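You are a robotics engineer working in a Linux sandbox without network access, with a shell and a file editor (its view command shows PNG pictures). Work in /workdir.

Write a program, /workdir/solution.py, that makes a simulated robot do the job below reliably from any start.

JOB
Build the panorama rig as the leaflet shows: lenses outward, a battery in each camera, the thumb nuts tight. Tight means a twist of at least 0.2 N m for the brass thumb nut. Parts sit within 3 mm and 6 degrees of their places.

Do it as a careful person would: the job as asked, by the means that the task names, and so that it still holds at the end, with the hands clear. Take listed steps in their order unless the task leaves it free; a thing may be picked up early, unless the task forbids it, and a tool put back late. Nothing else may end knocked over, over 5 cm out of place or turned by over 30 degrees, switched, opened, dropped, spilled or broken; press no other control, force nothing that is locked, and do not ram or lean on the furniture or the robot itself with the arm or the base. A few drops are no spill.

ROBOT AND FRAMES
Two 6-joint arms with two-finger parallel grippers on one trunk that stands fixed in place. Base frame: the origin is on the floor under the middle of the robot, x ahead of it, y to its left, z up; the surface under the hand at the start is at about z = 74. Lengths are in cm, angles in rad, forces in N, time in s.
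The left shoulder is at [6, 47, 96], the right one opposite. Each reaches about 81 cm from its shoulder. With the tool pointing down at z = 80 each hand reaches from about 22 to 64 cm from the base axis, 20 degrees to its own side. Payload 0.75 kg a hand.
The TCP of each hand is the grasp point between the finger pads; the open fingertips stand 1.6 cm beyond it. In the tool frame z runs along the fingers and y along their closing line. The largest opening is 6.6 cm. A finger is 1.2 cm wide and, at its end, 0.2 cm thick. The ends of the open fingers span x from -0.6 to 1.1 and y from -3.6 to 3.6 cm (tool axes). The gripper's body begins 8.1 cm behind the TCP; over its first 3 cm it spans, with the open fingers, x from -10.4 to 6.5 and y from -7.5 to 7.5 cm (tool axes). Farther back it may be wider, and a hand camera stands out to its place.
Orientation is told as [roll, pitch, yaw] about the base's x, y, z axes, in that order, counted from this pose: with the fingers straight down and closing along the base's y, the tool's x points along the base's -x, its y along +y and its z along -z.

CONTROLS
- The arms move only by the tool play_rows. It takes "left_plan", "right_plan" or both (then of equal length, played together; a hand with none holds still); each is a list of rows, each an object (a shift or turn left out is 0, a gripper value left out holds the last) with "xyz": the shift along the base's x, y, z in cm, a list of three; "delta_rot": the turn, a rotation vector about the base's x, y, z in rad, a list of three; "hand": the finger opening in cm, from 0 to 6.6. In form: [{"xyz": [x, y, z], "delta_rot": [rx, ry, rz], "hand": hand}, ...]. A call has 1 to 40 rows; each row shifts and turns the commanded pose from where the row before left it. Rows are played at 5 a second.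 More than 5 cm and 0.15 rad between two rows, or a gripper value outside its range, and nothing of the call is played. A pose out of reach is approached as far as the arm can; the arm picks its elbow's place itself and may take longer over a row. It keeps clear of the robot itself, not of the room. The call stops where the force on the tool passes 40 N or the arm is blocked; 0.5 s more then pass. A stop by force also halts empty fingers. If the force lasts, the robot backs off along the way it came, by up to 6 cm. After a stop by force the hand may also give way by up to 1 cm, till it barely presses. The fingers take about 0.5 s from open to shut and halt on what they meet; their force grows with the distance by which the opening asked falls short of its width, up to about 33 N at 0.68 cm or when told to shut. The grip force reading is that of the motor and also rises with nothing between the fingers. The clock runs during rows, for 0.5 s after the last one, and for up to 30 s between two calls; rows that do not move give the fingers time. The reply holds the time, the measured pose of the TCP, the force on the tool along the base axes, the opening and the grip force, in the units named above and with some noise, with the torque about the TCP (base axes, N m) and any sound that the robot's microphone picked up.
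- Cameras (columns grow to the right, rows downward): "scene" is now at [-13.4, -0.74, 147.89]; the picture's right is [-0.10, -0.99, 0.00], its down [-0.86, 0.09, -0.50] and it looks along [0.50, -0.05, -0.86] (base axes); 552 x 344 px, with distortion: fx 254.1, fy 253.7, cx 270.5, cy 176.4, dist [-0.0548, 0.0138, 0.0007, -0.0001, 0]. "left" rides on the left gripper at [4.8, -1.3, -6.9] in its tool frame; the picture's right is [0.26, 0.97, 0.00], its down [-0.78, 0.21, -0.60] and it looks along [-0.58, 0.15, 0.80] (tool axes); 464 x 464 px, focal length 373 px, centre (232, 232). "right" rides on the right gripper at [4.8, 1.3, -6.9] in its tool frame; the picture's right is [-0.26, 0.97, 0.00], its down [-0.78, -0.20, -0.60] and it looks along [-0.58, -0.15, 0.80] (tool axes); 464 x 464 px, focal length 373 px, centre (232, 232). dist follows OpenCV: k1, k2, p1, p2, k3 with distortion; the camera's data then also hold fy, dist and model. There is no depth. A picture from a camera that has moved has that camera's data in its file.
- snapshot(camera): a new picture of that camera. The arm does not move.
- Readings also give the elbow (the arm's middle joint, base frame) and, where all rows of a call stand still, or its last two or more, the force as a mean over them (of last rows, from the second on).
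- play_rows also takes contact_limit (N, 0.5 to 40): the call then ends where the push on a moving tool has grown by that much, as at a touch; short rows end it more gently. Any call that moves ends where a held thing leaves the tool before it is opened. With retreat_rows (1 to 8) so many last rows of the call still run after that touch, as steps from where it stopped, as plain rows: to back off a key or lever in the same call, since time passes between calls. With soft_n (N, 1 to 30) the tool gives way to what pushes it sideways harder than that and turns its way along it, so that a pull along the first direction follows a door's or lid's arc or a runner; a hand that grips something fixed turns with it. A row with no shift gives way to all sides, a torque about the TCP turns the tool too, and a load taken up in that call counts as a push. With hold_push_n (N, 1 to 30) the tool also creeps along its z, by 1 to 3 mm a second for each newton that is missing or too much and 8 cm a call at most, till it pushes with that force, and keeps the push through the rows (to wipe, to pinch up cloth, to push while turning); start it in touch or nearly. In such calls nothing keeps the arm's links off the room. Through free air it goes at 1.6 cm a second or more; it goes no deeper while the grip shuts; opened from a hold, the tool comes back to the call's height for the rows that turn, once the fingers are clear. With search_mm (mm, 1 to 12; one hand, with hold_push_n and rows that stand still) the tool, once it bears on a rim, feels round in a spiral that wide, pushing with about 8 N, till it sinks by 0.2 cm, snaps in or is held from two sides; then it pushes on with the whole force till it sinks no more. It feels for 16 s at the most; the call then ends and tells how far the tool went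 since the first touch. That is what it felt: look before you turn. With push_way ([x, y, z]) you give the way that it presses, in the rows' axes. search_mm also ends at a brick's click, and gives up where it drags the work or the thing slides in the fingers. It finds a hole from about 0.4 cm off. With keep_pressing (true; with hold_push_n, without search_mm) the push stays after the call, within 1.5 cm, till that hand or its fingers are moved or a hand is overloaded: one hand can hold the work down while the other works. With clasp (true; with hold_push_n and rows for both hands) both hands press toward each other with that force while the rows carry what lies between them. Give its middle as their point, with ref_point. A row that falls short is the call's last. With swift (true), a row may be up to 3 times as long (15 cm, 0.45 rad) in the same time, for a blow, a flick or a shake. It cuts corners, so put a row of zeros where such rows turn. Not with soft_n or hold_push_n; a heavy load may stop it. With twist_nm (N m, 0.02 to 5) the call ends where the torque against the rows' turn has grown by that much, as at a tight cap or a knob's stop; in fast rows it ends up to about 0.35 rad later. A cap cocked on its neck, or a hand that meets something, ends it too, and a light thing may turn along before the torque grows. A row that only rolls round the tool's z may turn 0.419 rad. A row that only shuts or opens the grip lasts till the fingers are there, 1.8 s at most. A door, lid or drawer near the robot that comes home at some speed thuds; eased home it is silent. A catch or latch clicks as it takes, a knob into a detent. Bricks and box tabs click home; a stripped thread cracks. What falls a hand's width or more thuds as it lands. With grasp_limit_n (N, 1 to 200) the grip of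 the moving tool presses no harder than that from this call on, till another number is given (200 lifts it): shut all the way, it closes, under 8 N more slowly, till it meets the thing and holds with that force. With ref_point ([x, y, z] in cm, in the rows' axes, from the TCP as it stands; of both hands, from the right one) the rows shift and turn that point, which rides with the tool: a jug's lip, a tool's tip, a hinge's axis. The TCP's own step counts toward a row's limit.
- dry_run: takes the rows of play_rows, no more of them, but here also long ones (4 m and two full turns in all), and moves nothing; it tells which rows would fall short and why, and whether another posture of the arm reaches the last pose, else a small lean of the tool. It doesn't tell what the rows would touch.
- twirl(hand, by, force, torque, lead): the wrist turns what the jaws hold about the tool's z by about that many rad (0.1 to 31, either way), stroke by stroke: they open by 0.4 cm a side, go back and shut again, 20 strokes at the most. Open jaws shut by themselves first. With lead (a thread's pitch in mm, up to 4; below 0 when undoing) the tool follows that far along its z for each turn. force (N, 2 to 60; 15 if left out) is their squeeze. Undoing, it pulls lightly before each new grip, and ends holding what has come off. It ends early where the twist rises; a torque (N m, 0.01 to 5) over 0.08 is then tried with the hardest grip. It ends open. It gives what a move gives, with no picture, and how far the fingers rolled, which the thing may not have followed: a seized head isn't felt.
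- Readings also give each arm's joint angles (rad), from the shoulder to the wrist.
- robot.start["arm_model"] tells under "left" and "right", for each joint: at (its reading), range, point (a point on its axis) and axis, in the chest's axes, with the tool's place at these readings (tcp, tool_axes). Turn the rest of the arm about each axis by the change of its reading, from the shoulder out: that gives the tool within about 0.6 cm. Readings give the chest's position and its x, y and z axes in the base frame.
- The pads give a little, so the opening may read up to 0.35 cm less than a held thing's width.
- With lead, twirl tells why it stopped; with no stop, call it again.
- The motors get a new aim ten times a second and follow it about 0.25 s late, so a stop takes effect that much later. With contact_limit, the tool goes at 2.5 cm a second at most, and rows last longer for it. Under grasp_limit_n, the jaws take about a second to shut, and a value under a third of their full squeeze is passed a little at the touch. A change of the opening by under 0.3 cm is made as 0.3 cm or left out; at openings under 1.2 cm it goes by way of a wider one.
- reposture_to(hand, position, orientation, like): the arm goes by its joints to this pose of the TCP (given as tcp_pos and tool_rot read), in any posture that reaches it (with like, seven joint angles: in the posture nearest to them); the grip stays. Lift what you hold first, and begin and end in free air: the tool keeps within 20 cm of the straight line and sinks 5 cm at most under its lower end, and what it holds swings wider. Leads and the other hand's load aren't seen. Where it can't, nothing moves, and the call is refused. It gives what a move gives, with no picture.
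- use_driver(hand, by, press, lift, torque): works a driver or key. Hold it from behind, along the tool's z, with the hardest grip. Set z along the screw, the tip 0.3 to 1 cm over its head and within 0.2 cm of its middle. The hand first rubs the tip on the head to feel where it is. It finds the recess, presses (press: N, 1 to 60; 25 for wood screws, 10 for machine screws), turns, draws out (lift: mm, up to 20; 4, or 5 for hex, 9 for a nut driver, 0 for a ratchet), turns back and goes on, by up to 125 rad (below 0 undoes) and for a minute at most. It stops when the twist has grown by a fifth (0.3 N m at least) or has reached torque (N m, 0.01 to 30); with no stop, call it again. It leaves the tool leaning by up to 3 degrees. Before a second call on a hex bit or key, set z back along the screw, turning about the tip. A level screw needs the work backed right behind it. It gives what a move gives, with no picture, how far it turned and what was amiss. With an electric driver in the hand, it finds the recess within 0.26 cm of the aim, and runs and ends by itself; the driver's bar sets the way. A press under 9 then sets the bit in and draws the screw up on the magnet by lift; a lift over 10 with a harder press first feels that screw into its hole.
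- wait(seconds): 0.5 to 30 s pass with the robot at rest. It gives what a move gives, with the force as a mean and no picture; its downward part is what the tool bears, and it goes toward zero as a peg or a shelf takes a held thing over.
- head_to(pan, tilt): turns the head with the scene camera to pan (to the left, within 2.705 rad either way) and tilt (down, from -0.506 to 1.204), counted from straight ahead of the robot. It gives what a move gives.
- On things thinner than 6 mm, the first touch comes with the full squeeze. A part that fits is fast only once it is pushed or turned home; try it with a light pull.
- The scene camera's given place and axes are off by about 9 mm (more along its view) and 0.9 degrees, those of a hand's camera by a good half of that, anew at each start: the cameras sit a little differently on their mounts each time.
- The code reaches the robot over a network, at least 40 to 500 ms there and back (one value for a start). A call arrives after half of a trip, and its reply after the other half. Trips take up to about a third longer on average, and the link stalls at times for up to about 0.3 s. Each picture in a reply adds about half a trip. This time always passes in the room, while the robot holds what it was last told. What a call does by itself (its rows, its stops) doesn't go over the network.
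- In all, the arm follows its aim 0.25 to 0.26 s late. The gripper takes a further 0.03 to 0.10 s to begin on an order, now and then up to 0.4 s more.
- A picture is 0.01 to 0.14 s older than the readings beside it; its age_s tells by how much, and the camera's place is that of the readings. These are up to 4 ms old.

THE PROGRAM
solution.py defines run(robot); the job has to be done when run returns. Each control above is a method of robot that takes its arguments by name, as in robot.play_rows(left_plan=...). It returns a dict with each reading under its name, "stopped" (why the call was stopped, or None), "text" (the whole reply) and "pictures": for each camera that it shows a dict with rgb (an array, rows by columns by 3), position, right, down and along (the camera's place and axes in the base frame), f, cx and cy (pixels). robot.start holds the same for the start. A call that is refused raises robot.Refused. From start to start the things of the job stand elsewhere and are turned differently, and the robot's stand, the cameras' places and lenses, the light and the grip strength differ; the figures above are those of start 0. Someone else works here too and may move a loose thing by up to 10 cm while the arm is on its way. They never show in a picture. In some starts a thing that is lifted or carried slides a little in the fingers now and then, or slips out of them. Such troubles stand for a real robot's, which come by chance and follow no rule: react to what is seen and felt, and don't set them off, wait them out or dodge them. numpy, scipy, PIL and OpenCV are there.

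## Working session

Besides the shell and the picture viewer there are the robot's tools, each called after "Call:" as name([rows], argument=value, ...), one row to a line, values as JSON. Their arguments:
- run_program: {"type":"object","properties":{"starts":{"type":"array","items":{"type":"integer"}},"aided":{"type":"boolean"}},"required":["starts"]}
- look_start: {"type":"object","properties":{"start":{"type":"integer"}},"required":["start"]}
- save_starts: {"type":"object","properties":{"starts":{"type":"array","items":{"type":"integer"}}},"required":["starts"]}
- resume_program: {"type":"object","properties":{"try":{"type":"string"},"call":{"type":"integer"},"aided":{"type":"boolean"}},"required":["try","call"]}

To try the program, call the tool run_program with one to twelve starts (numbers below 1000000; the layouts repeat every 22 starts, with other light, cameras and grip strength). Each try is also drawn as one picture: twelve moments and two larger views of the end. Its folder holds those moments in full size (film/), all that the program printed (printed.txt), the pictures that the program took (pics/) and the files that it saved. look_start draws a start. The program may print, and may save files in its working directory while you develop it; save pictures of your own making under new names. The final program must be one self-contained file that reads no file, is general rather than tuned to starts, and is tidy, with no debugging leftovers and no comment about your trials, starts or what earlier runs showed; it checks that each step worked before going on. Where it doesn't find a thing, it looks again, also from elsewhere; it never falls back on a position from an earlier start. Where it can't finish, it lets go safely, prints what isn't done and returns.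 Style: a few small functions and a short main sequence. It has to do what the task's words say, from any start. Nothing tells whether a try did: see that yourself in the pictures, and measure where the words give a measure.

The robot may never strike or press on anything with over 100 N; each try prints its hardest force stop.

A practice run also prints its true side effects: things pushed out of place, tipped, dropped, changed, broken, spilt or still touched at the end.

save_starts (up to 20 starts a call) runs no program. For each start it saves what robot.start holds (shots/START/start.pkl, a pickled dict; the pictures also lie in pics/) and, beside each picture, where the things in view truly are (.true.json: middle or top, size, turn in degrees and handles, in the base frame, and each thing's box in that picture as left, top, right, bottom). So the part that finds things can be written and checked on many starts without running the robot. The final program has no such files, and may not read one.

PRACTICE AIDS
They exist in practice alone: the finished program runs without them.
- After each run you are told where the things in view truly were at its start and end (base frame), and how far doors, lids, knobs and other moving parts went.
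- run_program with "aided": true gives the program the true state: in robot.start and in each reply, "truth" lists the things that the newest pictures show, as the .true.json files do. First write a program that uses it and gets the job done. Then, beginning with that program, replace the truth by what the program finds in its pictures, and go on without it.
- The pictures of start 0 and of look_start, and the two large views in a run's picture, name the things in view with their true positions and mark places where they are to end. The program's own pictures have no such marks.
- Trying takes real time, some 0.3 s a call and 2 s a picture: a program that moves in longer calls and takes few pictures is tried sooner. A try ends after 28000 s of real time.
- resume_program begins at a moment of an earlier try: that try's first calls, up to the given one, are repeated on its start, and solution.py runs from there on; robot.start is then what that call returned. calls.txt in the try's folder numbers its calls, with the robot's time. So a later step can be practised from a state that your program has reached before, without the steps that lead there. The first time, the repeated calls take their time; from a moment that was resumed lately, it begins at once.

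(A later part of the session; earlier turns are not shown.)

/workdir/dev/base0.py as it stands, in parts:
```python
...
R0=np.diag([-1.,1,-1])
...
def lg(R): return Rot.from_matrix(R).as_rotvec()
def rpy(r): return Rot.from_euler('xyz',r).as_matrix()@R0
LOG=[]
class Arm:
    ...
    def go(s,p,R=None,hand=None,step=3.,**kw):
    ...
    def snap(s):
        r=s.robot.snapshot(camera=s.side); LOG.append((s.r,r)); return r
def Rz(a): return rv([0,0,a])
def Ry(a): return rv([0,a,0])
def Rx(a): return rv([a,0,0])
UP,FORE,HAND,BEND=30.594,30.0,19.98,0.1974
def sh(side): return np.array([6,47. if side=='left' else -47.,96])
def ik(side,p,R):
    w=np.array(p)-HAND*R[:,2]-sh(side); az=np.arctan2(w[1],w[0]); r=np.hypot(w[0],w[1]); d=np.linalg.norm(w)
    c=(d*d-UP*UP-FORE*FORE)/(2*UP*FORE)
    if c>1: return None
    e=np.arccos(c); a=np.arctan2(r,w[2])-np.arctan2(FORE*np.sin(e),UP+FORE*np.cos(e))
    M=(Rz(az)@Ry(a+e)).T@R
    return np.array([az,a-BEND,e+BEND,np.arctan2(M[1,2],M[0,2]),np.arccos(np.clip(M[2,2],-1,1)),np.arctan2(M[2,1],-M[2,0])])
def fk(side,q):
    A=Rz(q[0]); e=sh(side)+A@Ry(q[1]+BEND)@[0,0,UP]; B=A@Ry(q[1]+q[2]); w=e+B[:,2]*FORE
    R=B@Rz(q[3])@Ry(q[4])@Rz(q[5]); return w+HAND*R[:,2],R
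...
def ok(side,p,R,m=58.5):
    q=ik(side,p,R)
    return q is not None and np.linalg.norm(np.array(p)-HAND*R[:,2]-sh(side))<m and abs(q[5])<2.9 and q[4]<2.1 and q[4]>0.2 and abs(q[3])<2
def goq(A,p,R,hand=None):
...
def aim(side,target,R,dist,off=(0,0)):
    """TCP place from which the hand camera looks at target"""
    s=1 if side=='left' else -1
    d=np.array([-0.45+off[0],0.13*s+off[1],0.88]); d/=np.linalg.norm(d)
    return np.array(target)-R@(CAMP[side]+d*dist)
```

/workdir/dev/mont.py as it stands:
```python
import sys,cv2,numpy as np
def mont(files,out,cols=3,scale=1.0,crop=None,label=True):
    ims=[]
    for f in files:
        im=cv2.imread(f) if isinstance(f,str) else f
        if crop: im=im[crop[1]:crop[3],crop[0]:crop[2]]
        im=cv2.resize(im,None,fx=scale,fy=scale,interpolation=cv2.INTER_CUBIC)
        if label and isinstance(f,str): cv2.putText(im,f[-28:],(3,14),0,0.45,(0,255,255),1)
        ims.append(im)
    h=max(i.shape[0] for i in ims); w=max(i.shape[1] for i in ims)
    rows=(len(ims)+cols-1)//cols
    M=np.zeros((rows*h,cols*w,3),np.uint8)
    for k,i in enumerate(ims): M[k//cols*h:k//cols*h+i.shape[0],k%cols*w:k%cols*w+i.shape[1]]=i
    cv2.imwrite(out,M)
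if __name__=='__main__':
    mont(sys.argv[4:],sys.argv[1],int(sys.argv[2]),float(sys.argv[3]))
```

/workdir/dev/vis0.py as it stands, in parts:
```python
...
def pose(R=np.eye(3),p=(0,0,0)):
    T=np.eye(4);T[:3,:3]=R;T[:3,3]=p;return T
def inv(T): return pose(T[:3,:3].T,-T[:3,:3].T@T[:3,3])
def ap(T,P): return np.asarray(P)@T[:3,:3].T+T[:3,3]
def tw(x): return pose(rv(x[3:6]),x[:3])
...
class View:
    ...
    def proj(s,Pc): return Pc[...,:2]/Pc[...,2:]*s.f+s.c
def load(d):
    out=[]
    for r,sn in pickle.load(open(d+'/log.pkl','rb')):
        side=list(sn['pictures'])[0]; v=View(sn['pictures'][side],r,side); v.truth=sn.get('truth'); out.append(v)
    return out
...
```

```bash
cd /workdir; cat > dev/k1.py <<'E'
from vis0 import *
D=pickle.load(open('dev/calib.pkl','rb'))
for d in D:
  for side in('right','left'):
    L=[x for x in D[d] if x['side']==side]
    M0=np.mean([inv(x['tool'])@x['T0'] for x in L],0)
    Q=[ik(side,x['tool'][:3,3],x['tool'][:3,:3]) for x in L]
    Tc=[x['B']@inv(x['T']) for x in L]
    if d=='0' and side=='right':
        for x,q,T in list(zip(L,Q,Tc))[:36:3]:
            E=T@inv(M0); print(q.round(2),'pos',(E[:3,3]-x['tool'][:3,3]).round(2),'rot',np.degrees(lg(E[:3,:3]@x['tool'][:3,:3].T)).round(1),'tool',np.degrees(lg(x['tool'][:3,:3].T@E[:3,:3])).round(1))
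    def res(p,extra):
        o=[]
        for q,T in zip(Q,Tc):
            dq=p[:6].copy()
            P=pose(*fk(side,q)[::-1])
            if extra:
                r=P[:3,3]-sh(side); r=np.hypot(*r[:2])
                dq[1]+=p[12]*(np.sin(q[1]+BEND)); dq[1]+=p[13]*np.sin(q[1]+q[2]); dq[2]+=p[14]*np.sin(q[1]+q[2])
                ax=Rz(q[0])@Ry(q[1]+q[2])@Rz(q[3])
                dq[4]+=p[15]*np.cross(P[:3,2],[0,0,-1])@ax[:,1]; dq[3]+=p[16]*np.cross(P[:3,2],[0,0,-1])@ax[:,2]
            P=pose(*fk(side,q+dq)[::-1])@tw(p[6:12])@M0
            E=inv(P@inv(M0))@(T@inv(M0)); o.append(np.r_[P[:3,:3]@M0[:3,:3].T@E[:3,3],20*lg(E[:3,:3])])
        return np.r_[np.ravel(o),p[:6]*.5,p[6:9]*.02,p[9:12]*2,p[12:]*.1]
    for extra in(0,1):
        s=least_squares(res,np.zeros(17),args=(extra,)); e=s.fun[:-17].reshape(-1,6)
        print(d,side,'dq',np.degrees(s.x[:6]).round(1),'mount',s.x[6:9].round(2),np.degrees(s.x[9:12]).round(1),'ex',np.degrees(s.x[12:]).round(1),'rms',e[:,:3].std(0).round(2),np.degrees(e[:,3:].std(0)/20).round(2))
E
python3 dev/k1.py
```

```text
[ 0.64  0.62  1.11  0.08  1.12 -2.77] pos [-0.1   0.95 -0.49] rot [-2.  -3.7  0.7] tool [-2.5  2.9 -1.9]
[ 0.45  0.13  1.97  0.4   0.57 -2.17] pos [-0.04  0.87 -0.32] rot [-2.6 -3.   1.5] tool [ 0.2  2.6 -3.4]
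[ 0.66  0.54  1.19 -0.04  1.25 -1.73] pos [ 0.29  0.83 -0.37] rot [-2.1 -4.   0.9] tool [ 1.2  4.2 -1.5]
[ 0.73  0.64  1.01 -0.09  1.49 -1.12] pos [ 0.41  0.7  -0.46] rot [-2.1 -4.4  0.8] tool [ 3.7  3.2 -0.6]
[ 0.63  0.32  1.63  0.24  1.02 -0.41] pos [ 0.22  0.4  -0.73] rot [-2.6 -3.5  1.2] tool [ 3.9  0.2 -2.2]
[ 0.93  0.55  1.08 -0.11  1.57  0.25] pos [ 0.4   0.49 -0.46] rot [-1.5 -4.4  0.6] tool [ 4.  -2.5 -0.2]
[0.85 0.26 1.69 0.07 0.85 0.71] pos [ 0.04  0.57 -0.55] rot [-1.4 -3.6  1.6] tool [ 1.4 -2.8 -2.7]
[ 1.04  0.49  1.26 -0.18  1.34  0.88] pos [ 0.27  0.57 -0.38] rot [-0.9 -4.2  1.2] tool [ 1.5 -4.  -1.2]
[ 0.97  0.13  1.92 -0.12  0.63  1.04] pos [-0.14  0.83 -0.31] rot [-0.7 -3.3  2.3] tool [-0.2 -2.3 -3.4]
[0.67 0.27 1.79 0.6  0.57 1.33] pos [-0.56  0.66 -0.8 ] rot [-2.3 -2.9  1.4] tool [-0.5 -2.1 -3.3]
[0.79 0.57 1.22 0.09 1.03 1.91] pos [-0.25  0.66 -0.64] rot [-1.5 -3.5  1. ] tool [-2.3 -2.3 -2.2]
[ 1.1   0.71  0.98 -0.42  1.27  2.34] pos [-0.18  0.92 -0.14] rot [-0.1 -3.9  1.5] tool [-3.8 -1.1 -1.4]
0 right dq [ 2.  -0.1  0.5 -4.4 -1.9  1.8] mount [-0.07 -0.18  0.48] [0.2 0.1 0.1] ex [0. 0. 0. 0. 0.] rms [0.02 0.04 0.07] [0.18 0.2  0.06]
0 right dq [ 2.  -0.  -0.7 -4.4 -1.9  1.8] mount [-0.07 -0.18  0.47] [0.2 0.1 0.1] ex [-0.  -0.1  1.2  0.1  0.1] rms [0.02 0.03 0.06] [0.18 0.2  0.06]
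0 left dq [-0.7 -0.2 -0.1  0.3 -1.4 -1.5] mount [-0.11 -0.3  -0.05] [ 0.1 -0.1 -0.1] ex [0. 0. 0. 0. 0.] rms [0.02 0.06 0.04] [0.09 0.07 0.06]
0 left dq [-0.7  1.3 -3.   0.3 -1.4 -1.5] mount [-0.13 -0.3   0.05] [ 0.1 -0.1 -0.1] ex [ 0.4 -2.   3.1  0.2  0.5] rms [0.01 0.05 0.03] [0.1  0.08 0.05]
15 right dq [ 0.4  0.3 -0.3 -0.9  0.2 -2.1] mount [-0.01 -0.39  0.39] [-0.6 -0.4 -0.1] ex [0. 0. 0. 0. 0.] rms [0.02 0.02 0.04] [0.09 0.09 0.04]
15 right dq [ 0.4  0.4 -0.9 -0.9  0.2 -2.1] mount [-0.   -0.39  0.38] [-0.6 -0.4 -0.1] ex [-0.  -0.2  0.6  0.1  0. ] rms [0.01 0.02 0.04] [0.09 0.09 0.04]
15 left dq [-0.4  0.6 -0.7  1.6  0.7 -0.9] mount [ 0.71  0.03 -0.26] [ 0.3  0.2 -0.1] ex [0. 0. 0. 0. 0.] rms [0.02 0.04 0.04] [0.06 0.08 0.08]
15 left dq [-0.4 -1.1  0.3  1.6  0.7 -0.9] mount [ 0.73  0.02 -0.29] [ 0.4  0.2 -0.1] ex [-0.4  2.  -1.   0.3 -0.3] rms [0.02 0.03 0.04] [0.08 0.08 0.07]
18 right dq [ 0.5 -0.   0.1 -1.3 -0.4 -0.7] mount [-0.06 -0.41 -0.36] [ 0.  -0.6 -0. ] ex [0. 0. 0. 0. 0.] rms [0.02 0.01 0.02] [0.07 0.08 0.05]
18 right dq [ 0.5 -0.3  0.2 -1.3 -0.4 -0.7] mount [-0.06 -0.41 -0.33] [ 0.  -0.5 -0. ] ex [-0.   0.2 -0.1  0.1  0.2] rms [0.02 0.02 0.02] [0.06 0.07 0.06]
18 left dq [ 0.5  0.7 -1.2 -0.2  2.3  3.5] mount [-0.13 -0.21  0.45] [ 0.5 -0.2  0.2] ex [0. 0. 0. 0. 0.] rms [0.03 0.06 0.03] [0.11 0.08 0.08]
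18 left dq [ 0.5 -0.9  1.1 -0.1  2.3  3.5] mount [-0.11 -0.22  0.49] [ 0.6 -0.2  0.2] ex [-0.3  1.9 -2.5  0.3 -0.1] rms [0.02 0.04 0.02] [0.12 0.07 0.09]
```

```bash
cd /workdir; cat > dev/k2.py <<'E'
from vis0 import *
D=pickle.load(open('dev/calib.pkl','rb'))
for d in D:
    side='right'
    L=[x for x in D[d] if x['side']==side]
    M0=np.mean([inv(x['tool'])@x['T0'] for x in L],0); U,_,V=np.linalg.svd(M0[:3,:3]); M0[:3,:3]=U@V
    Q=np.array([ik(side,x['tool'][:3,3],x['tool'][:3,:3]) for x in L])
    Tc=[x['B']@inv(x['T']) for x in L]
    def res(p,mode):
        o=[]
        for q,T in zip(Q,Tc):
            dq=p[:6].copy(); k=12
            P=pose(*fk(side,q+dq)[::-1])
            if mode&1: P[:3,3]+=p[12:15]
            if mode&2:
                g=P[:3,:3].T@[0,0,-1]; P=P@tw(np.r_[0,0,0,np.cross(p[15:18],g)])
            if mode&4: P=pose(p=sh(side))@tw(np.r_[0,0,0,p[18:20],0])@pose(p=-sh(side))@P
            P=P@tw(p[6:12])
            E=inv(P)@(T@inv(M0)); o.append(np.r_[P[:3,:3]@E[:3,3],20*P[:3,:3]@lg(E[:3,:3])])
        return np.r_[np.ravel(o),p[:6]*.5,p[6:9]*.02,p[9:12]*2,p[12:]*.1]
    for mode in(0,1,3,5,7):
        s=least_squares(res,np.zeros(20),args=(mode,)); e=s.fun[:-20].reshape(-1,6)
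        print(d,mode,'dq',np.degrees(s.x[:6]).round(1),'m',s.x[6:9].round(2),s.x[12:15].round(2),np.degrees(s.x[15:]).round(1),'rms',e[:,:3].std(0).round(3),np.degrees(e[:,3:].std(0)/20).round(2))
        if mode==1 and d=='0':
            for q,x in list(zip(Q,e))[::3]: print('    ',q.round(2),(x[:3]*10).round(2),np.degrees(x[3:]/20).round(2))
E
python3 dev/k2.py
```

```text
0 0 dq [ 2.  -0.1  0.5 -4.4 -1.9  1.8] m [-0.07 -0.18  0.48] [0. 0. 0.] [0. 0. 0. 0. 0.] rms [0.023 0.036 0.067] [0.14 0.18 0.11]
0 1 dq [ 1.1  0.1  0.2 -4.2 -1.9  0.9] m [-0.06 -0.27  0.5 ] [-0.65  0.48  0.04] [0. 0. 0. 0. 0.] rms [0.023 0.031 0.05 ] [0.06 0.06 0.06]
     [ 0.64  0.62  1.11  0.08  1.12 -2.77] [0.13 0.3  0.47] [-0.17 -0.02 -0.05]
     [ 0.45  0.13  1.97  0.4   0.57 -2.17] [ 0.84 -0.26  1.27] [-0.11 -0.01 -0.12]
     [ 0.66  0.54  1.19 -0.04  1.25 -1.73] [0.15 0.19 0.66] [-0.08  0.03  0.03]
     [ 0.73  0.64  1.01 -0.09  1.49 -1.12] [-0.17  0.47  0.11] [-0.06 -0.01  0.09]
     [ 0.63  0.32  1.63  0.24  1.02 -0.41] [0.41 0.32 0.6 ] [ 0.05 -0.02 -0.06]
     [ 0.93  0.55  1.08 -0.11  1.57  0.25] [-0.33  0.32 -0.28] [-0.07  0.03  0.05]
     [0.85 0.26 1.69 0.07 0.85 0.71] [ 0.1  -0.09 -0.31] [ 0.02 -0.01 -0.08]
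     [ 1.04  0.49  1.26 -0.18  1.34  0.88] [-0.19 -0.25 -0.93] [-0.1   0.01  0.05]
     [ 0.97  0.13  1.92 -0.12  0.63  1.04] [ 0.18 -0.64 -0.33] [-0.02  0.01 -0.03]
     [0.67 0.27 1.79 0.6  0.57 1.33] [ 0.62 -0.22  0.72] [-0.04 -0.14 -0.11]
     [0.79 0.57 1.22 0.09 1.03 1.91] [ 0.14  0.02 -0.1 ] [ 0.02 -0.07 -0.02]
     [ 1.1   0.71  0.98 -0.42  1.27  2.34] [-0.12 -0.59 -1.06] [-0.03  0.03 -0.08]
     [0.8  0.57 1.16 0.02 1.41 0.04] [-0.05  0.08 -0.02] [-0.01 -0.   -0.01]
     [0.81 0.57 1.21 0.02 1.38 0.04] [-0.5   0.1  -0.06] [-0.02  0.02  0.01]
     [0.8  0.6  1.16 0.02 1.4  0.04] [-0.07 -0.02  0.23] [-0.01 -0.02 -0.01]
     [0.79 0.57 1.13 0.02 1.46 0.03] [-0.21  0.51  0.01] [-0.07 -0.1   0.  ]
     [0.79 0.58 1.19 0.02 1.4  0.03] [-0.03  0.02 -0.14] [ 0.01 -0.05 -0.04]
     [ 0.82  0.63  1.08 -0.05  1.52  0.06] [ 0.    0.31 -0.2 ] [-0.05 -0.12  0.03]
     [0.79 0.6  1.16 0.02 1.4  0.03] [-0.12 -0.04  0.19] [-0.04 -0.1  -0.03]
     [ 0.8   0.57  1.17  0.02  1.41 -0.06] [ 0.08 -0.04 -0.07] [-0.01  0.03  0.03]
     [0.8  0.58 1.17 0.01 1.4  0.04] [-0.17 -0.02 -0.12] [ 0.02  0.   -0.03]
0 3 dq [ 1.1  0.1  0.2 -4.2 -1.9  0.9] m [-0.06 -0.27  0.5 ] [-0.65  0.48  0.04] [-0.1 -0.   0.   0.   0. ] rms [0.023 0.031 0.05 ] [0.05 0.06 0.05]
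0 5 dq [ 1.2 -0.1  0.3 -3.9 -2.   1.1] m [-0.07 -0.25  0.55] [-0.5   0.31  0.13] [ 0.  -0.  -0.  -0.4 -0.2] rms [0.012 0.014 0.014] [0.05 0.05 0.04]
0 7 dq [ 1.2  0.   0.3 -3.9 -2.   1.1] m [-0.07 -0.25  0.55] [-0.5   0.31  0.12] [-0.1 -0.   0.  -0.4 -0.2] rms [0.012 0.014 0.014] [0.05 0.05 0.04]
15 0 dq [ 0.4  0.3 -0.3 -0.9  0.2 -2.1] m [-0.01 -0.39  0.39] [0. 0. 0.] [0. 0. 0. 0. 0.] rms [0.016 0.017 0.037] [0.06 0.09 0.06]
15 1 dq [ 0.1  0.4 -0.3 -0.9  0.1 -2.4] m [-0.   -0.42  0.43] [-0.2   0.15  0.11] [0. 0. 0. 0. 0.] rms [0.022 0.022 0.032] [0.04 0.06 0.05]
15 3 dq [ 0.1  0.3 -0.3 -0.9  0.1 -2.4] m [-0.01 -0.42  0.43] [-0.21  0.15  0.09] [-0.1  0.   0.1  0.   0. ] rms [0.022 0.022 0.032] [0.04 0.05 0.04]
15 5 dq [ 0.2  0.2 -0.3 -0.6  0.1 -2.3] m [-0.01 -0.41  0.44] [-0.1   0.05  0.13] [ 0.   0.   0.  -0.3 -0. ] rms [0.013 0.013 0.013] [0.04 0.05 0.04]
15 7 dq [ 0.2  0.3 -0.3 -0.6  0.1 -2.3] m [-0.01 -0.41  0.44] [-0.11  0.04  0.12] [-0.1  0.   0.1 -0.2 -0.1] rms [0.014 0.013 0.013] [0.04 0.05 0.03]
18 0 dq [ 0.5 -0.   0.1 -1.3 -0.4 -0.7] m [-0.06 -0.41 -0.36] [0. 0. 0.] [0. 0. 0. 0. 0.] rms [0.017 0.014 0.022] [0.07 0.07 0.06]
18 1 dq [ 0.6 -0.   0.3 -1.3 -0.7 -0.6] m [-0.07 -0.4  -0.26] [ 0.07 -0.05  0.22] [0. 0. 0. 0. 0.] rms [0.014 0.013 0.02 ] [0.06 0.06 0.05]
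18 3 dq [ 0.6 -0.1  0.3 -1.3 -0.6 -0.6] m [-0.07 -0.4  -0.27] [ 0.06 -0.05  0.14] [-0.1 -0.   0.3  0.   0. ] rms [0.014 0.013 0.02 ] [0.04 0.04 0.04]
18 5 dq [ 0.6 -0.6  0.3 -1.4 -0.6 -0.7] m [-0.07 -0.41 -0.27] [ 0.04 -0.01  0.18] [ 0.  -0.  -0.  -0.3  0.5] rms [0.013 0.012 0.016] [0.05 0.04 0.04]
18 7 dq [ 0.6 -0.4  0.3 -1.4 -0.6 -0.7] m [-0.07 -0.41 -0.27] [ 0.04 -0.01  0.16] [-0.1 -0.   0.1 -0.2  0.3] rms [0.013 0.013 0.016] [0.04 0.04 0.04]
```

```bash
cd /workdir; cat dev/base0.py - > solution.py <<'E'
def lowest(p,R):
    pts=[(x,y,z) for x in(-10.4,6.5) for y in(-7.5,7.5) for z in(-8.1,-11)]+[(6.5,0,-6)]
    return min((p+R@np.array(q))[2] for q in pts),min((p+R@np.array([0,y,1.6]))[2] for y in(-3.6,3.6))
def orbit(A,c,n,rng,zmin,dist=(13,19),tilt=.8,spin=2.6):
    az=np.arctan2(*(np.array(c)-sh(A.side))[1::-1]); poses=[]
    for _ in range(4000):
        Rm=Rz(az)@Ry(rng.uniform(-tilt,.5))@Rx(rng.uniform(-.5,.5))@Rz(rng.uniform(-spin,spin))@R0
        p=aim(A.side,c,Rm,rng.uniform(*dist)); a,b=lowest(p,Rm)
        if ok(A.side,p,Rm) and a>87 and b>zmin and p[0]<63: poses.append((ik(A.side,p,Rm)[5],p,Rm))
        if len(poses)==n: break
    poses.sort(key=lambda x:x[0])
    for _,p,Rm in poses:
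        goq(A,[*A.cp[:2],max(A.cp[2],93)],A.cR); goq(A,[*p[:2],max(p[2],93)],Rm); goq(A,p,Rm); A.snap(); LOG[-1][1]['aim']=c
    goq(A,[*A.cp[:2],100],A.cR)
def run(robot):
    rng=np.random.default_rng(1)
    L,R=Arm(robot,'left'),Arm(robot,'right')
    x=robot.start['left_tcp_pos'][0]
    goq(L,[30,40,104],R0); goq(R,[30,-40,104],R0)
    if abs(x-33.94)<.1:
        orbit(R,(32,-15.6,79),8,rng,84.5); orbit(R,(47,-26.6,76),8,rng,84.5,(17,24)); orbit(R,(33.5,-28,81),5,rng,85);  orbit(R,(39,-41,75),6,rng,80,(11,15))
        goq(R,[30,-40,104],R0)
        orbit(L,(45.4,22.1,79),10,rng,83); orbit(L,(39.8,19.6,77),8,rng,82.5); orbit(L,(65.3,13.7,76),4,rng,83)
    elif abs(x-27.42)<.1:
        orbit(L,(42,33,74.5),10,rng,82.5,(13,17)); orbit(L,(63,35,76),5,rng,83); orbit(L,(49,26,79),8,rng,83)
    else:
        for h in(6.6,3.0):
            for a in (0,np.pi/2,np.pi,-np.pi/2):
                Rr=Rz(a*.9+.9)@R0
                goq(R,[34,-6,98],Rr,hand=h)
                for zz,tl in((99,1.0),(92,1.25)):
                    Rm=Rz(-1.05)@Ry(-tl)@R0; p=aim('left',[34,-6,zz+3],Rm,24,(-.15,0))
                    print(ok('left',p,Rm),p)
                    goq(L,p,Rm); L.snap(); LOG[-1][1]['other']=R.r
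                if a==0: R.snap()
        for h in(6.6,5.5,4.6,3.2,2.4,1.4,1.0,0):
            R.go(R.cp,hand=h);R.go(R.cp,hand=h); R.snap()
    pickle.dump(LOG,open('log.pkl','wb'))
E
```

```text
(no output)
```

Call:
run_program(starts=[0,4,15], aided=true)

```text
start 0: the program crashed; ended at 292 s after 134 calls; force stops 0; side effects: none; picture: runs/007_start0/film.png
truly, at the start (base frame, cm): rig base middle [48.0, -7.0, 79.9], turned -90.0 degrees; rig camera middle [45.4, 22.1, 78.1], turned 17.0 degrees; teal battery middle [43.4, 10.4, 76.5], turned 116.0 degrees; rig camera middle [60.5, 22.6, 78.1], turned -173.0 degrees; teal battery middle [37.1, 28.7, 76.5], turned 150.0 degrees; rig camera middle [32.0, -15.6, 78.1], turned -147.0 degrees; teal battery middle [39.8, 19.6, 76.5], turned 48.0 degrees; rig camera middle [51.9, 28.9, 78.1], turned -124.0 degrees; teal battery middle [29.5, -1.9, 76.5], turned 156.0 degrees; rig camera middle [65.3, 13.7, 75.5], turned 113.0 degrees; teal battery middle [58.1, 15.3, 76.5], turned 169.0 degrees; rig camera middle [29.6, 2.9, 78.1], turned -173.0 degrees; teal battery middle [36.8, 5.7, 76.5], turned 126.0 degrees; blue top plate middle [47.0, -26.6, 76.2], turned -78.0 degrees; spacer tube middle [33.5, -23.0, 79.5], turned -90.0 degrees; spacer tube middle [33.5, -28.0, 79.5], turned -90.0 degrees
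truly, at the end (base frame, cm): rig base middle [48.0, -7.0, 79.9], turned -90.0 degrees; rig camera middle [45.4, 22.1, 78.1], turned 17.0 degrees; teal battery middle [43.4, 10.4, 76.5], turned 116.0 degrees; rig camera middle [60.5, 22.6, 78.1], turned -173.0 degrees; teal battery middle [37.1, 28.7, 76.5], turned 150.0 degrees; rig camera middle [32.0, -15.6, 78.1], turned -147.0 degrees; teal battery middle [39.8, 19.6, 76.5], turned 48.0 degrees; rig camera middle [51.9, 28.9, 78.1], turned -124.0 degrees; teal battery middle [29.5, -1.9, 76.5], turned 156.0 degrees; rig camera middle [65.3, 13.7, 75.5], turned 113.0 degrees; teal battery middle [58.1, 15.3, 76.5], turned 169.0 degrees; rig camera middle [29.6, 2.9, 78.1], turned -173.0 degrees; teal battery middle [36.8, 5.7, 76.5], turned 126.0 degrees; blue top plate middle [47.0, -26.6, 76.2], turned -78.0 degrees; spacer tube middle [33.5, -23.0, 79.5], turned -90.0 degrees; spacer tube middle [33.5, -28.0, 79.5], turned -90.0 degrees
Traceback (most recent call last):
  File "solution.py", line 86, in run
    orbit(L,(45.4,22.1,79),10,rng,83); orbit(L,(39.8,19.6,77),8,rng,82.5); orbit(L,(65.3,13.7,76),4,rng,83)
    ~~~~~^^^^^^^^^^^^^^^^^^^^^^^^^^^^
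  File "solution.py", line 77, in orbit
    goq(A,[*A.cp[:2],100],A.cR)
    ~~~^^^^^^^^^^^^^^^^^^^^^^^^
  File "solution.py", line 48, in goq
    n=int(np.ceil(max(np.abs(q1-q0).sum()/0.13,np.linalg.norm(np.array(p)-A.cp)/3,1)))
                             ~~^~~
TypeError: unsupported operand type(s) for -: 'NoneType' and 'float'

start 4: the program crashed; ended at 55 s after 23 calls; force stops 0; side effects: none; picture: runs/007_start4/film.png
truly, at the start (base frame, cm): rig base middle [52.9, -9.4, 79.9], turned -92.0 degrees; rig camera middle [49.2, 25.5, 78.1], turned -103.0 degrees; teal battery middle [42.1, 33.2, 74.5], turned 18.0 degrees; rig camera middle [66.1, 23.7, 78.1], turned -23.0 degrees; teal battery middle [63.9, 14.3, 76.5], turned -85.0 degrees; rig camera middle [38.4, -6.4, 78.1], turned -5.0 degrees; teal battery middle [55.0, 3.0, 76.5], turned 51.0 degrees; rig camera middle [56.5, 23.4, 78.1], turned -171.0 degrees; teal battery middle [54.1, 29.2, 76.5], turned 17.0 degrees; rig camera middle [56.6, 10.8, 78.1], turned -47.0 degrees; teal battery middle [36.8, -0.7, 76.5], turned -63.0 degrees; rig camera middle [62.8, 35.3, 76.3], turned 163.0 degrees; teal battery middle [30.5, -16.4, 76.1], turned 172.0 degrees; blue top plate middle [58.9, -32.7, 76.2], turned -6.0 degrees; spacer tube middle [37.9, -24.9, 79.5], turned -92.0 degrees; spacer tube middle [37.7, -29.9, 79.5], turned -92.0 degrees
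truly, at the end (base frame, cm): rig base middle [52.9, -9.4, 79.9], turned -92.0 degrees; rig camera middle [49.2, 25.5, 78.1], turned -103.0 degrees; teal battery middle [42.1, 33.2, 74.5], turned 18.0 degrees; rig camera middle [66.1, 23.7, 78.1], turned -23.0 degrees; teal battery middle [63.9, 14.3, 76.5], turned -85.0 degrees; rig camera middle [38.4, -6.4, 78.1], turned -5.0 degrees; teal battery middle [55.0, 3.0, 76.5], turned 51.0 degrees; rig camera middle [56.5, 23.4, 78.1], turned -171.0 degrees; teal battery middle [54.1, 29.2, 76.5], turned 17.0 degrees; rig camera middle [56.6, 10.8, 78.1], turned -47.0 degrees; teal battery middle [36.8, -0.7, 76.5], turned -63.0 degrees; rig camera middle [62.8, 35.3, 76.3], turned 163.0 degrees; teal battery middle [30.5, -16.4, 76.1], turned 172.0 degrees; blue top plate middle [58.9, -32.7, 76.2], turned -6.0 degrees; spacer tube middle [37.9, -24.9, 79.5], turned -92.0 degrees; spacer tube middle [37.7, -29.9, 79.5], turned -92.0 degrees
Traceback (most recent call last):
  File "solution.py", line 88, in run
    orbit(L,(42,33,74.5),10,rng,82.5,(13,17)); orbit(L,(63,35,76),5,rng,83); orbit(L,(49,26,79),8,rng,83)
                                               ~~~~~^^^^^^^^^^^^^^^^^^^^^^^
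  File "solution.py", line 77, in orbit
    goq(A,[*A.cp[:2],100],A.cR)
    ~~~^^^^^^^^^^^^^^^^^^^^^^^^
  File "solution.py", line 48, in goq
    n=int(np.ceil(max(np.abs(q1-q0).sum()/0.13,np.linalg.norm(np.array(p)-A.cp)/3,1)))
                             ~~^~~
TypeError: unsupported operand type(s) for -: 'NoneType' and 'float'

start 15: the program ran to its end; ended at 225 s after 83 calls; force stops 0; side effects: none; picture: runs/007_start15/film.png
truly, at the start (base frame, cm): rig base middle [48.0, -7.0, 79.9], turned -90.0 degrees; rig camera middle [44.7, 26.0, 78.1], turned -84.0 degrees; teal battery middle [29.0, 27.2, 76.5], turned 83.0 degrees; rig camera middle [55.4, 17.0, 78.1], turned -103.0 degrees; teal battery middle [39.3, 35.3, 75.7], turned 14.0 degrees; rig camera middle [33.9, -14.7, 78.1], turned 43.0 degrees; teal battery middle [28.6, -8.9, 76.5], turned 176.0 degrees; rig camera middle [52.7, 26.0, 78.1], turned -98.0 degrees; teal battery middle [62.2, 5.5, 75.7], turned 145.0 degrees; rig camera middle [44.6, 35.2, 77.7], turned 98.0 degrees; teal battery middle [49.0, 19.5, 76.5], turned 29.0 degrees; rig camera middle [29.2, -2.9, 78.1], turned -90.0 degrees; teal battery middle [26.8, -18.9, 75.7], turned 87.0 degrees; blue top plate middle [54.4, -37.4, 76.2], turned -102.0 degrees; spacer tube middle [33.5, -23.0, 79.5], turned -90.0 degrees; spacer tube middle [33.5, -28.0, 79.5], turned -90.0 degrees
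truly, at the end (base frame, cm): rig base middle [48.0, -7.0, 79.9], turned -90.0 degrees; rig camera middle [44.7, 26.0, 78.1], turned -84.0 degrees; rig camera middle [55.4, 17.0, 78.1], turned -103.0 degrees; teal battery middle [39.3, 35.3, 75.7], turned 14.0 degrees; rig camera middle [33.9, -14.7, 78.1], turned 43.0 degrees; teal battery middle [28.6, -8.9, 76.5], turned 176.0 degrees; rig camera middle [52.7, 26.0, 78.1], turned -98.0 degrees; teal battery middle [62.2, 5.5, 75.7], turned 145.0 degrees; rig camera middle [44.6, 35.2, 77.7], turned 98.0 degrees; teal battery middle [49.0, 19.5, 76.5], turned 29.0 degrees; rig camera middle [29.2, -2.9, 78.1], turned -90.0 degrees; teal battery middle [26.8, -18.9, 75.7], turned 87.0 degrees; blue top plate middle [54.4, -37.4, 76.2], turned -102.0 degrees; spacer tube middle [33.5, -23.0, 79.5], turned -90.0 degrees; spacer tube middle [33.5, -28.0, 79.5], turned -90.0 degrees; spacer tube middle [33.5, -33.0, 79.5], turned -90.0 degrees
False [ 24.91403968   6.54815988 101.61154737]
False [25.20015481  6.049371   90.81224763]
False [ 24.91403968   6.54815988 101.61154737]
False [25.20015481  6.049371   90.81224763]
False [ 24.91403968   6.54815988 101.61154737]
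False [25.20015481  6.049371   90.81224763]
False [ 24.91403968   6.54815988 101.61154737]
False [25.20015481  6.049371   90.81224763]
False [ 24.91403968   6.54815988 101.61154737]
False [25.20015481  6.049371   90.81224763]
False [ 24.91403968   6.54815988 101.61154737]
False [25.20015481  6.049371   90.81224763]
False [ 24.91403968   6.54815988 101.61154737]
False [25.20015481  6.049371   90.81224763]
False [ 24.91403968   6.54815988 101.61154737]
False [25.20015481  6.049371   90.81224763]
right cmd [34. -6. 98.] err [ 0.11 -0.1  -0.25] [-1.45 -0.37  0.2 ] F [0.1, -0.2, -0.2] t 209.4 None []
right cmd [34. -6. 98.] err [ 0.11 -0.1  -0.24] [-1.45 -0.37  0.2 ] F [-0.3, -1.2, -1.1] t 210.2 None []
right cmd [34. -6. 98.] err [ 0.19 -0.02 -0.25] [-1.13 -0.61  0.21] F [3.1, 2.6, 1.8] t 211.5 None []
right cmd [34. -6. 98.] err [ 0.19 -0.02 -0.25] [-1.13 -0.61  0.21] F [3.0, 3.1, 1.2] t 212.3 None []
right cmd [34. -6. 98.] err [ 0.16  0.03 -0.26] [-1.08 -0.51  0.21] F [1.1, 2.0, 2.0] t 213.6 None []
right cmd [34. -6. 98.] err [ 0.15  0.03 -0.26] [-1.08 -0.51  0.21] F [1.1, 2.2, 1.5] t 214.4 None []
right cmd [34. -6. 98.] err [ 0.06 -0.09 -0.27] [-1.4  -0.27  0.2 ] F [-3.1, -4.6, -2.0] t 215.5 None []
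right cmd [34. -6. 98.] err [ 0.06 -0.08 -0.26] [-1.4  -0.27  0.2 ] F [-3.2, -4.1, -0.9] t 216.3 None []
right cmd [34. -6. 98.] err [ 0.13 -0.02 -0.25] [-1.28 -0.4   0.26] F [-0.3, 0.2, 0.4] t 217.6 None []
right cmd [34. -6. 98.] err [ 0.13 -0.02 -0.25] [-1.28 -0.4   0.26] F [0.2, 0.2, 0.9] t 218.4 None []
right cmd [34. -6. 98.] err [ 0.1   0.04 -0.25] [-1.12 -0.36  0.26] F [2.2, 2.7, 1.7] t 219.7 None []
right cmd [34. -6. 98.] err [ 0.1   0.03 -0.25] [-1.12 -0.36  0.26] F [1.8, 3.5, 2.1] t 220.5 None []
right cmd [34. -6. 98.] err [ 0.14 -0.05 -0.23] [-1.36 -0.55  0.2 ] F [-4.2, -6.5, -2.3] t 222.1 None []
right cmd [34. -6. 98.] err [ 0.14 -0.04 -0.23] [-1.36 -0.55  0.2 ] F [-3.0, -6.2, -1.2] t 223.0 None []
right cmd [34. -6. 98.] err [ 0.11  0.   -0.24] [-1.18 -0.46  0.21] F [2.6, 2.8, 1.2] t 224.3 None []
right cmd [34. -6. 98.] err [ 0.11  0.   -0.24] [-1.18 -0.46  0.21] F [2.0, 2.8, 0.8] t 225.2 None []
```

```bash
cd /workdir; ls runs; ls runs/007_start15/pics/*left.png | wc -l; python3 dev/mont.py view/a.png 4 0.85 $(ls runs/007_start15/pics/*left.png | sed -n '2,9p;11p;13p;15p;17p')
```

```text
002_start1
003_start0
004_start0
005_start0
006_start0
006_start15
006_start18
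007_start0
007_start15
007_start4
17
```

View /workdir/view/a.png

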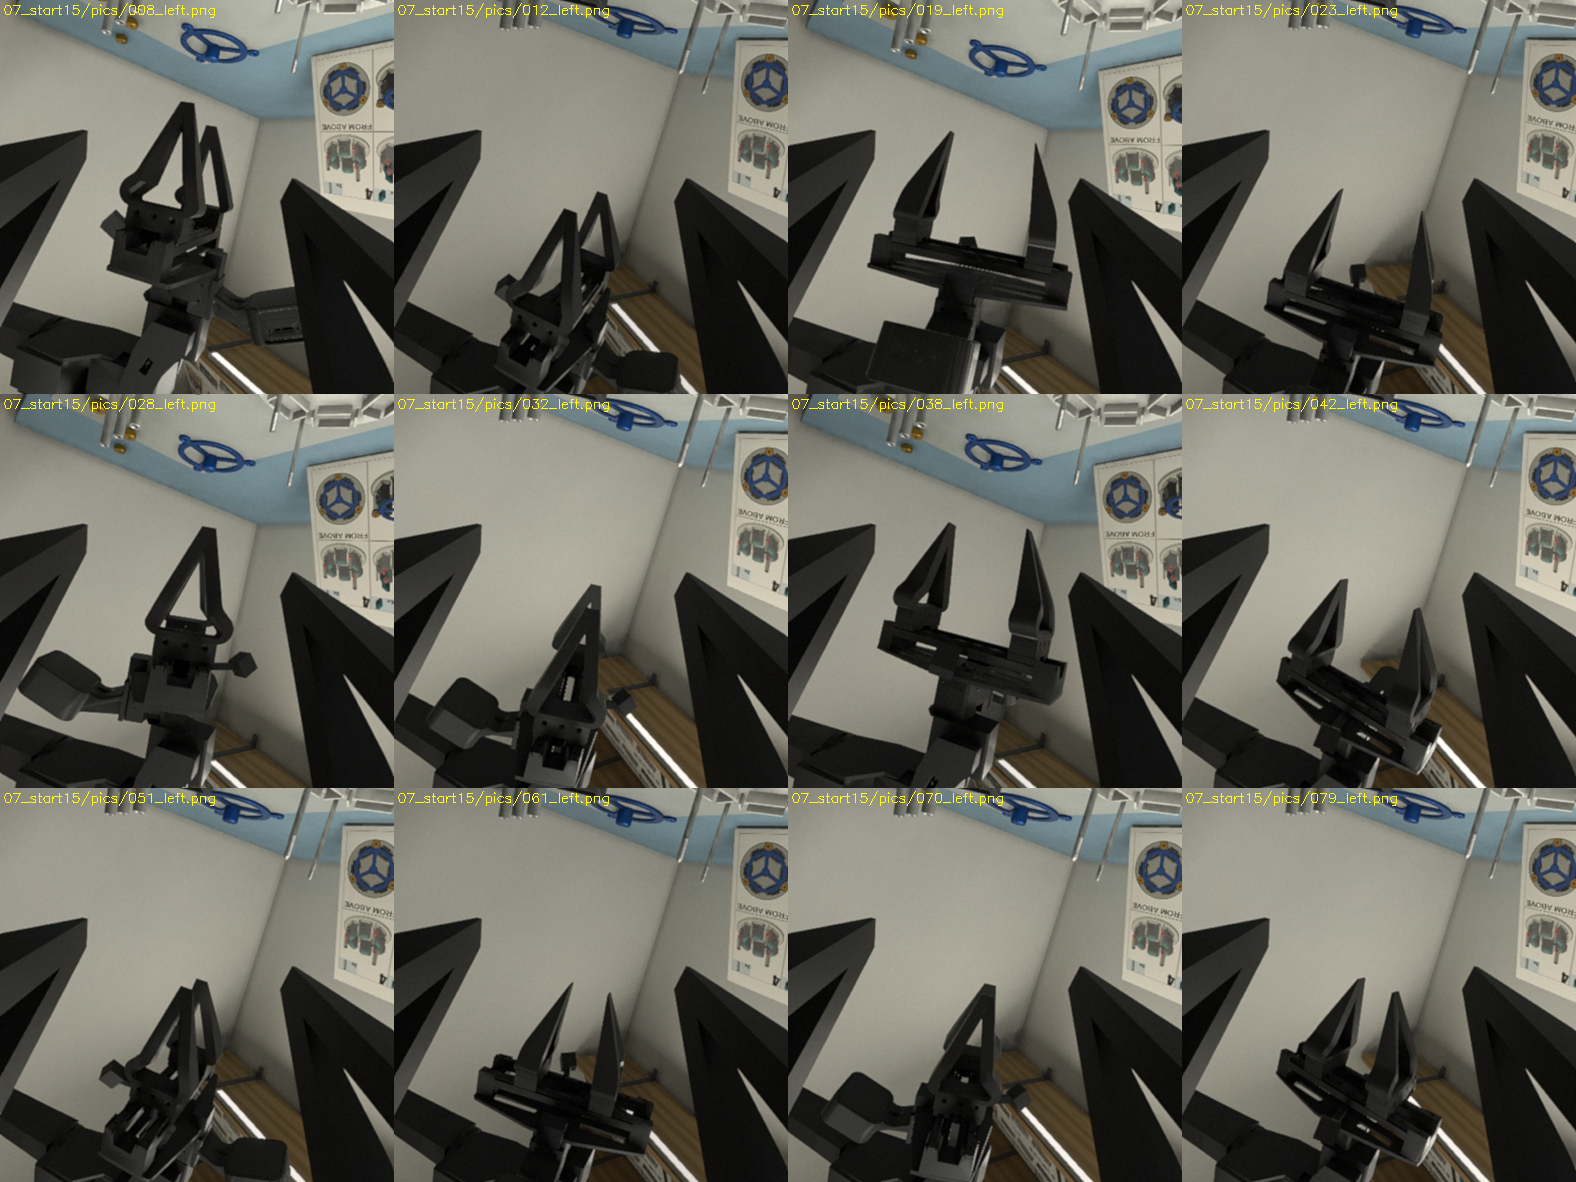

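```bash
cd /workdir; cat > dev/cal0.py <<'E'
from vis0 import *
D=pickle.load(open('/workdir/dev/calib.pkl','rb'))
class Cal:
    def __init__(s,d,side):
        L=[x for x in D[d] if x['side']==side]; s.side=side
        M0=np.mean([inv(x['tool'])@x['T0'] for x in L],0); U,_,V=np.linalg.svd(M0[:3,:3]); M0[:3,:3]=U@V; s.M0=M0
        Q=[ik(side,x['tool'][:3,3],x['tool'][:3,:3]) for x in L]; Tc=[x['B']@inv(x['T']) for x in L]
        def res(p):
            s.p=p; o=[]
            for q,T in zip(Q,Tc):
                E=inv(s.tool(q)@tw(p[12:]))@T@inv(M0); o.append(np.r_[E[:3,3]/.015,lg(E[:3,:3])/.001])
            return np.r_[np.ravel(o),p/np.array([.4]*3+[.008]*3+[.02,.01,.01,.04,.04,.04]+[.3]*3+[.006]*3)]
        r=least_squares(res,np.zeros(18)); s.p=r.x; s.M=tw(r.x[12:])@M0; s.sd=np.sqrt(np.diag(np.linalg.inv(r.jac.T@r.jac)))
    def tool(s,q):
        S=pose(p=sh(s.side)); return S@tw(s.p[:6])@inv(S)@pose(*fk(s.side,q+s.p[6:12])[::-1])
    def of(s,r): return s.tool(ik(s.side,np.array(r[s.side+'_tcp_pos']),rpy(r[s.side+'_tool_rot'])))
    def cam(s,T0):
        t=T0@inv(s.M0); return s.tool(ik(s.side,t[:3,3],t[:3,:3]))@s.M
if __name__=='__main__':
    for d in D:
        for side in('left','right'):
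            c=Cal(d,side); print(d,side,c.p.round(3)); print('    sd ',c.sd.round(3))
    print(Cal('0','left').M0,Cal('0','right').M0)
E
python3 dev/cal0.py; cat > dev/g1.py <<'E'
from cal0 import *
from mont import mont
cl,cr=Cal('15','left'),Cal('15','right')
log=pickle.load(open('runs/007_start15/log.pkl','rb')); ims=[]
S=[(r,sn) for r,sn in log if 'other' in sn]
for k,plane,val in[(4,1,3.3),(0,1,3.3),(2,0,0),(3,0,0)]:
    r,sn=S[k]; v=View(sn['pictures']['left']); C=cl.of(r)@cl.M; T=inv(C)@cr.of(sn['other']); eye=inv(T)[:3,3]; print(eye)
    a,z=np.meshgrid(np.arange(-12,12,1/30),np.arange(-18,3,1/30))
    P=np.stack([a,a*0+val*np.sign(eye[1]),z],-1) if plane==1 else np.stack([a*0,a,z],-1)
    im=cv2.convertScaleAbs(cv2.remap(v.rgb[...,::-1],v.proj(ap(T,P)).astype(np.float32),None,cv2.INTER_CUBIC),alpha=2)
    for i in range(0,24): cv2.line(im,(i*30,0),(i*30,999),(0,0,255) if i==12 else (255,150,0) if i%2==0 else (255,220,160),1)
    for i in range(0,21): cv2.line(im,(0,i*30),(999,i*30),(0,0,255) if i==18 else (255,150,0) if i%2==0 else (255,220,160),1)
    ims.append(im)
mont(ims,'view/a.png',2)
E
python3 dev/g1.py
```

```text
0 left [-0.653 -0.091  0.036  0.002  0.007 -0.    -0.002  0.    -0.016  0.006 -0.021 -0.018 -0.177 -0.254 -0.057 -0.    -0.    -0.   ]
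    sd  [0.052 0.044 0.066 0.002 0.002 0.007 0.007 0.003 0.001 0.001 0.001 0.006 0.009 0.012 0.034 0.001 0.001 0.006]
0 right [-0.508  0.322  0.133 -0.007 -0.003  0.003  0.018 -0.001  0.005 -0.068 -0.034  0.019 -0.074 -0.251  0.549  0.004  0.003  0.   ]
    sd  [0.015 0.015 0.022 0.001 0.001 0.007 0.007 0.001 0.001 0.    0.    0.006 0.003 0.003 0.011 0.    0.    0.006]
15 left [ 0.22  -0.012  0.35   0.007 -0.002 -0.001 -0.008  0.003 -0.001  0.023  0.007 -0.018  0.748  0.043 -0.111  0.008  0.002 -0.   ]
    sd  [0.051 0.043 0.064 0.002 0.002 0.007 0.007 0.003 0.001 0.001 0.001 0.006 0.009 0.012 0.032 0.001 0.001 0.006]
15 right [-0.103  0.049  0.13  -0.006 -0.001  0.001  0.004  0.003 -0.005 -0.011  0.002 -0.042 -0.01  -0.406  0.439 -0.011 -0.007 -0.001]
    sd  [0.015 0.015 0.022 0.001 0.001 0.007 0.007 0.001 0.001 0.    0.    0.006 0.004 0.003 0.011 0.    0.    0.006]
18 left [ 0.45  -0.075  0.236  0.007  0.009  0.     0.002 -0.006 -0.005 -0.001  0.035  0.06  -0.057 -0.215  0.576  0.009 -0.007  0.001]
    sd  [0.049 0.041 0.059 0.002 0.002 0.007 0.007 0.003 0.001 0.001 0.001 0.006 0.009 0.012 0.03  0.001 0.001 0.006]
18 right [ 0.045 -0.01   0.183 -0.006  0.008  0.001  0.009 -0.01   0.006 -0.024 -0.011 -0.012 -0.068 -0.405 -0.273  0.001 -0.011 -0.   ]
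    sd  [0.015 0.015 0.023 0.001 0.001 0.007 0.007 0.001 0.001 0.    0.    0.006 0.004 0.003 0.011 0.    0.    0.006]
[[ 0.255 -0.777 -0.576  4.724]
 [ 0.967  0.204  0.153 -1.276]
 [-0.001 -0.596  0.803 -6.915]
 [ 0.     0.     0.     1.   ]] [[-0.257 -0.775 -0.577  4.788]
 [ 0.966 -0.207 -0.153  1.232]
 [-0.001 -0.597  0.802 -7.005]
 [ 0.     0.     0.     1.   ]]
[ -0.405 -25.01   -3.221]
[-7.767 23.793 -4.005]
[-24.511  -3.831  -2.898]
[-23.387  -3.73    9.026]
```

View /workdir/view/a.png

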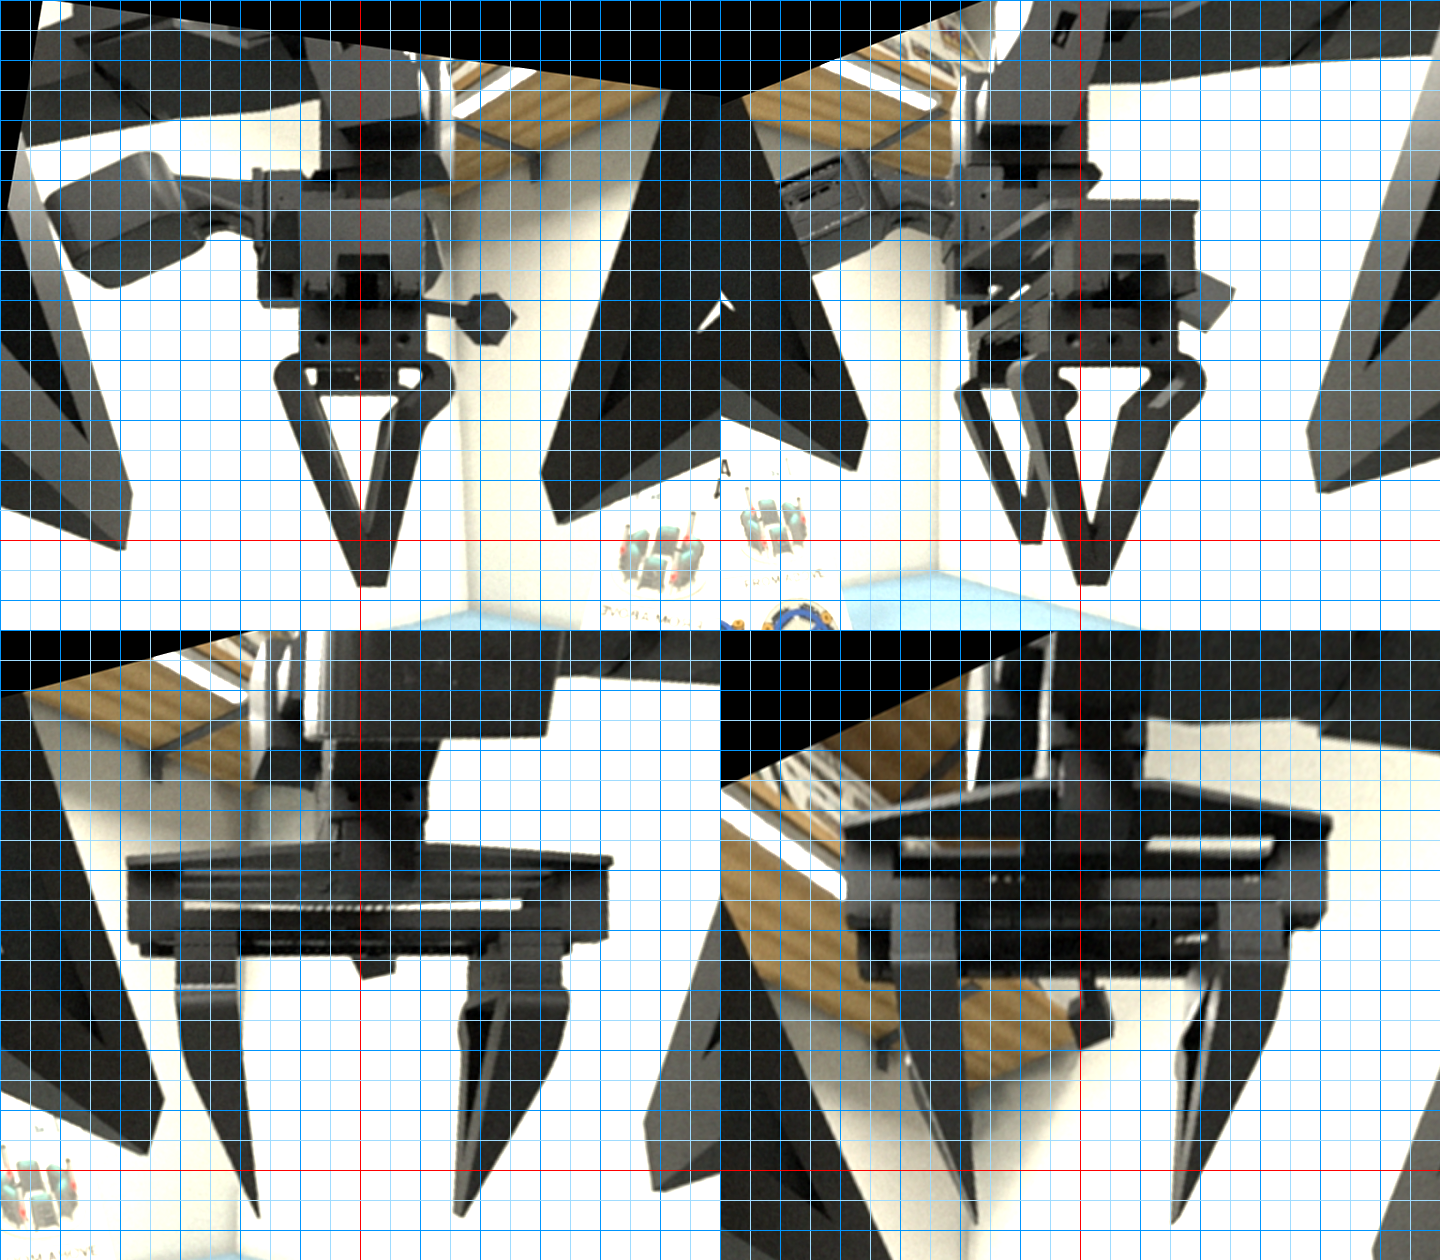

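```bash
cd /workdir; python3 - <<'E'
import sys; sys.path.insert(0,'dev')
from mont import mont
import cv2,glob
R=sorted(glob.glob('runs/007_start0/pics/*right.png'))[1:]; L=sorted(glob.glob('runs/007_start0/pics/*left.png'))[1:]; L4=sorted(glob.glob('runs/007_start4/pics/*left.png'))[1:]
print(len(R),len(L),len(L4))
g=lambda f:cv2.convertScaleAbs(cv2.imread(f)[40:320,100:380],alpha=1.6)
mont([g(f) for f in R[:8:2]+L[1:10:3]+L4[-1:]+L4[:4]],'view/a.png',4,1.4)
mont([g(f) for f in R[8:16:2]+R[16:21:2]+R[21:26]],'view/b.png',4,1.4)
E
```

```text
21 10 5
```

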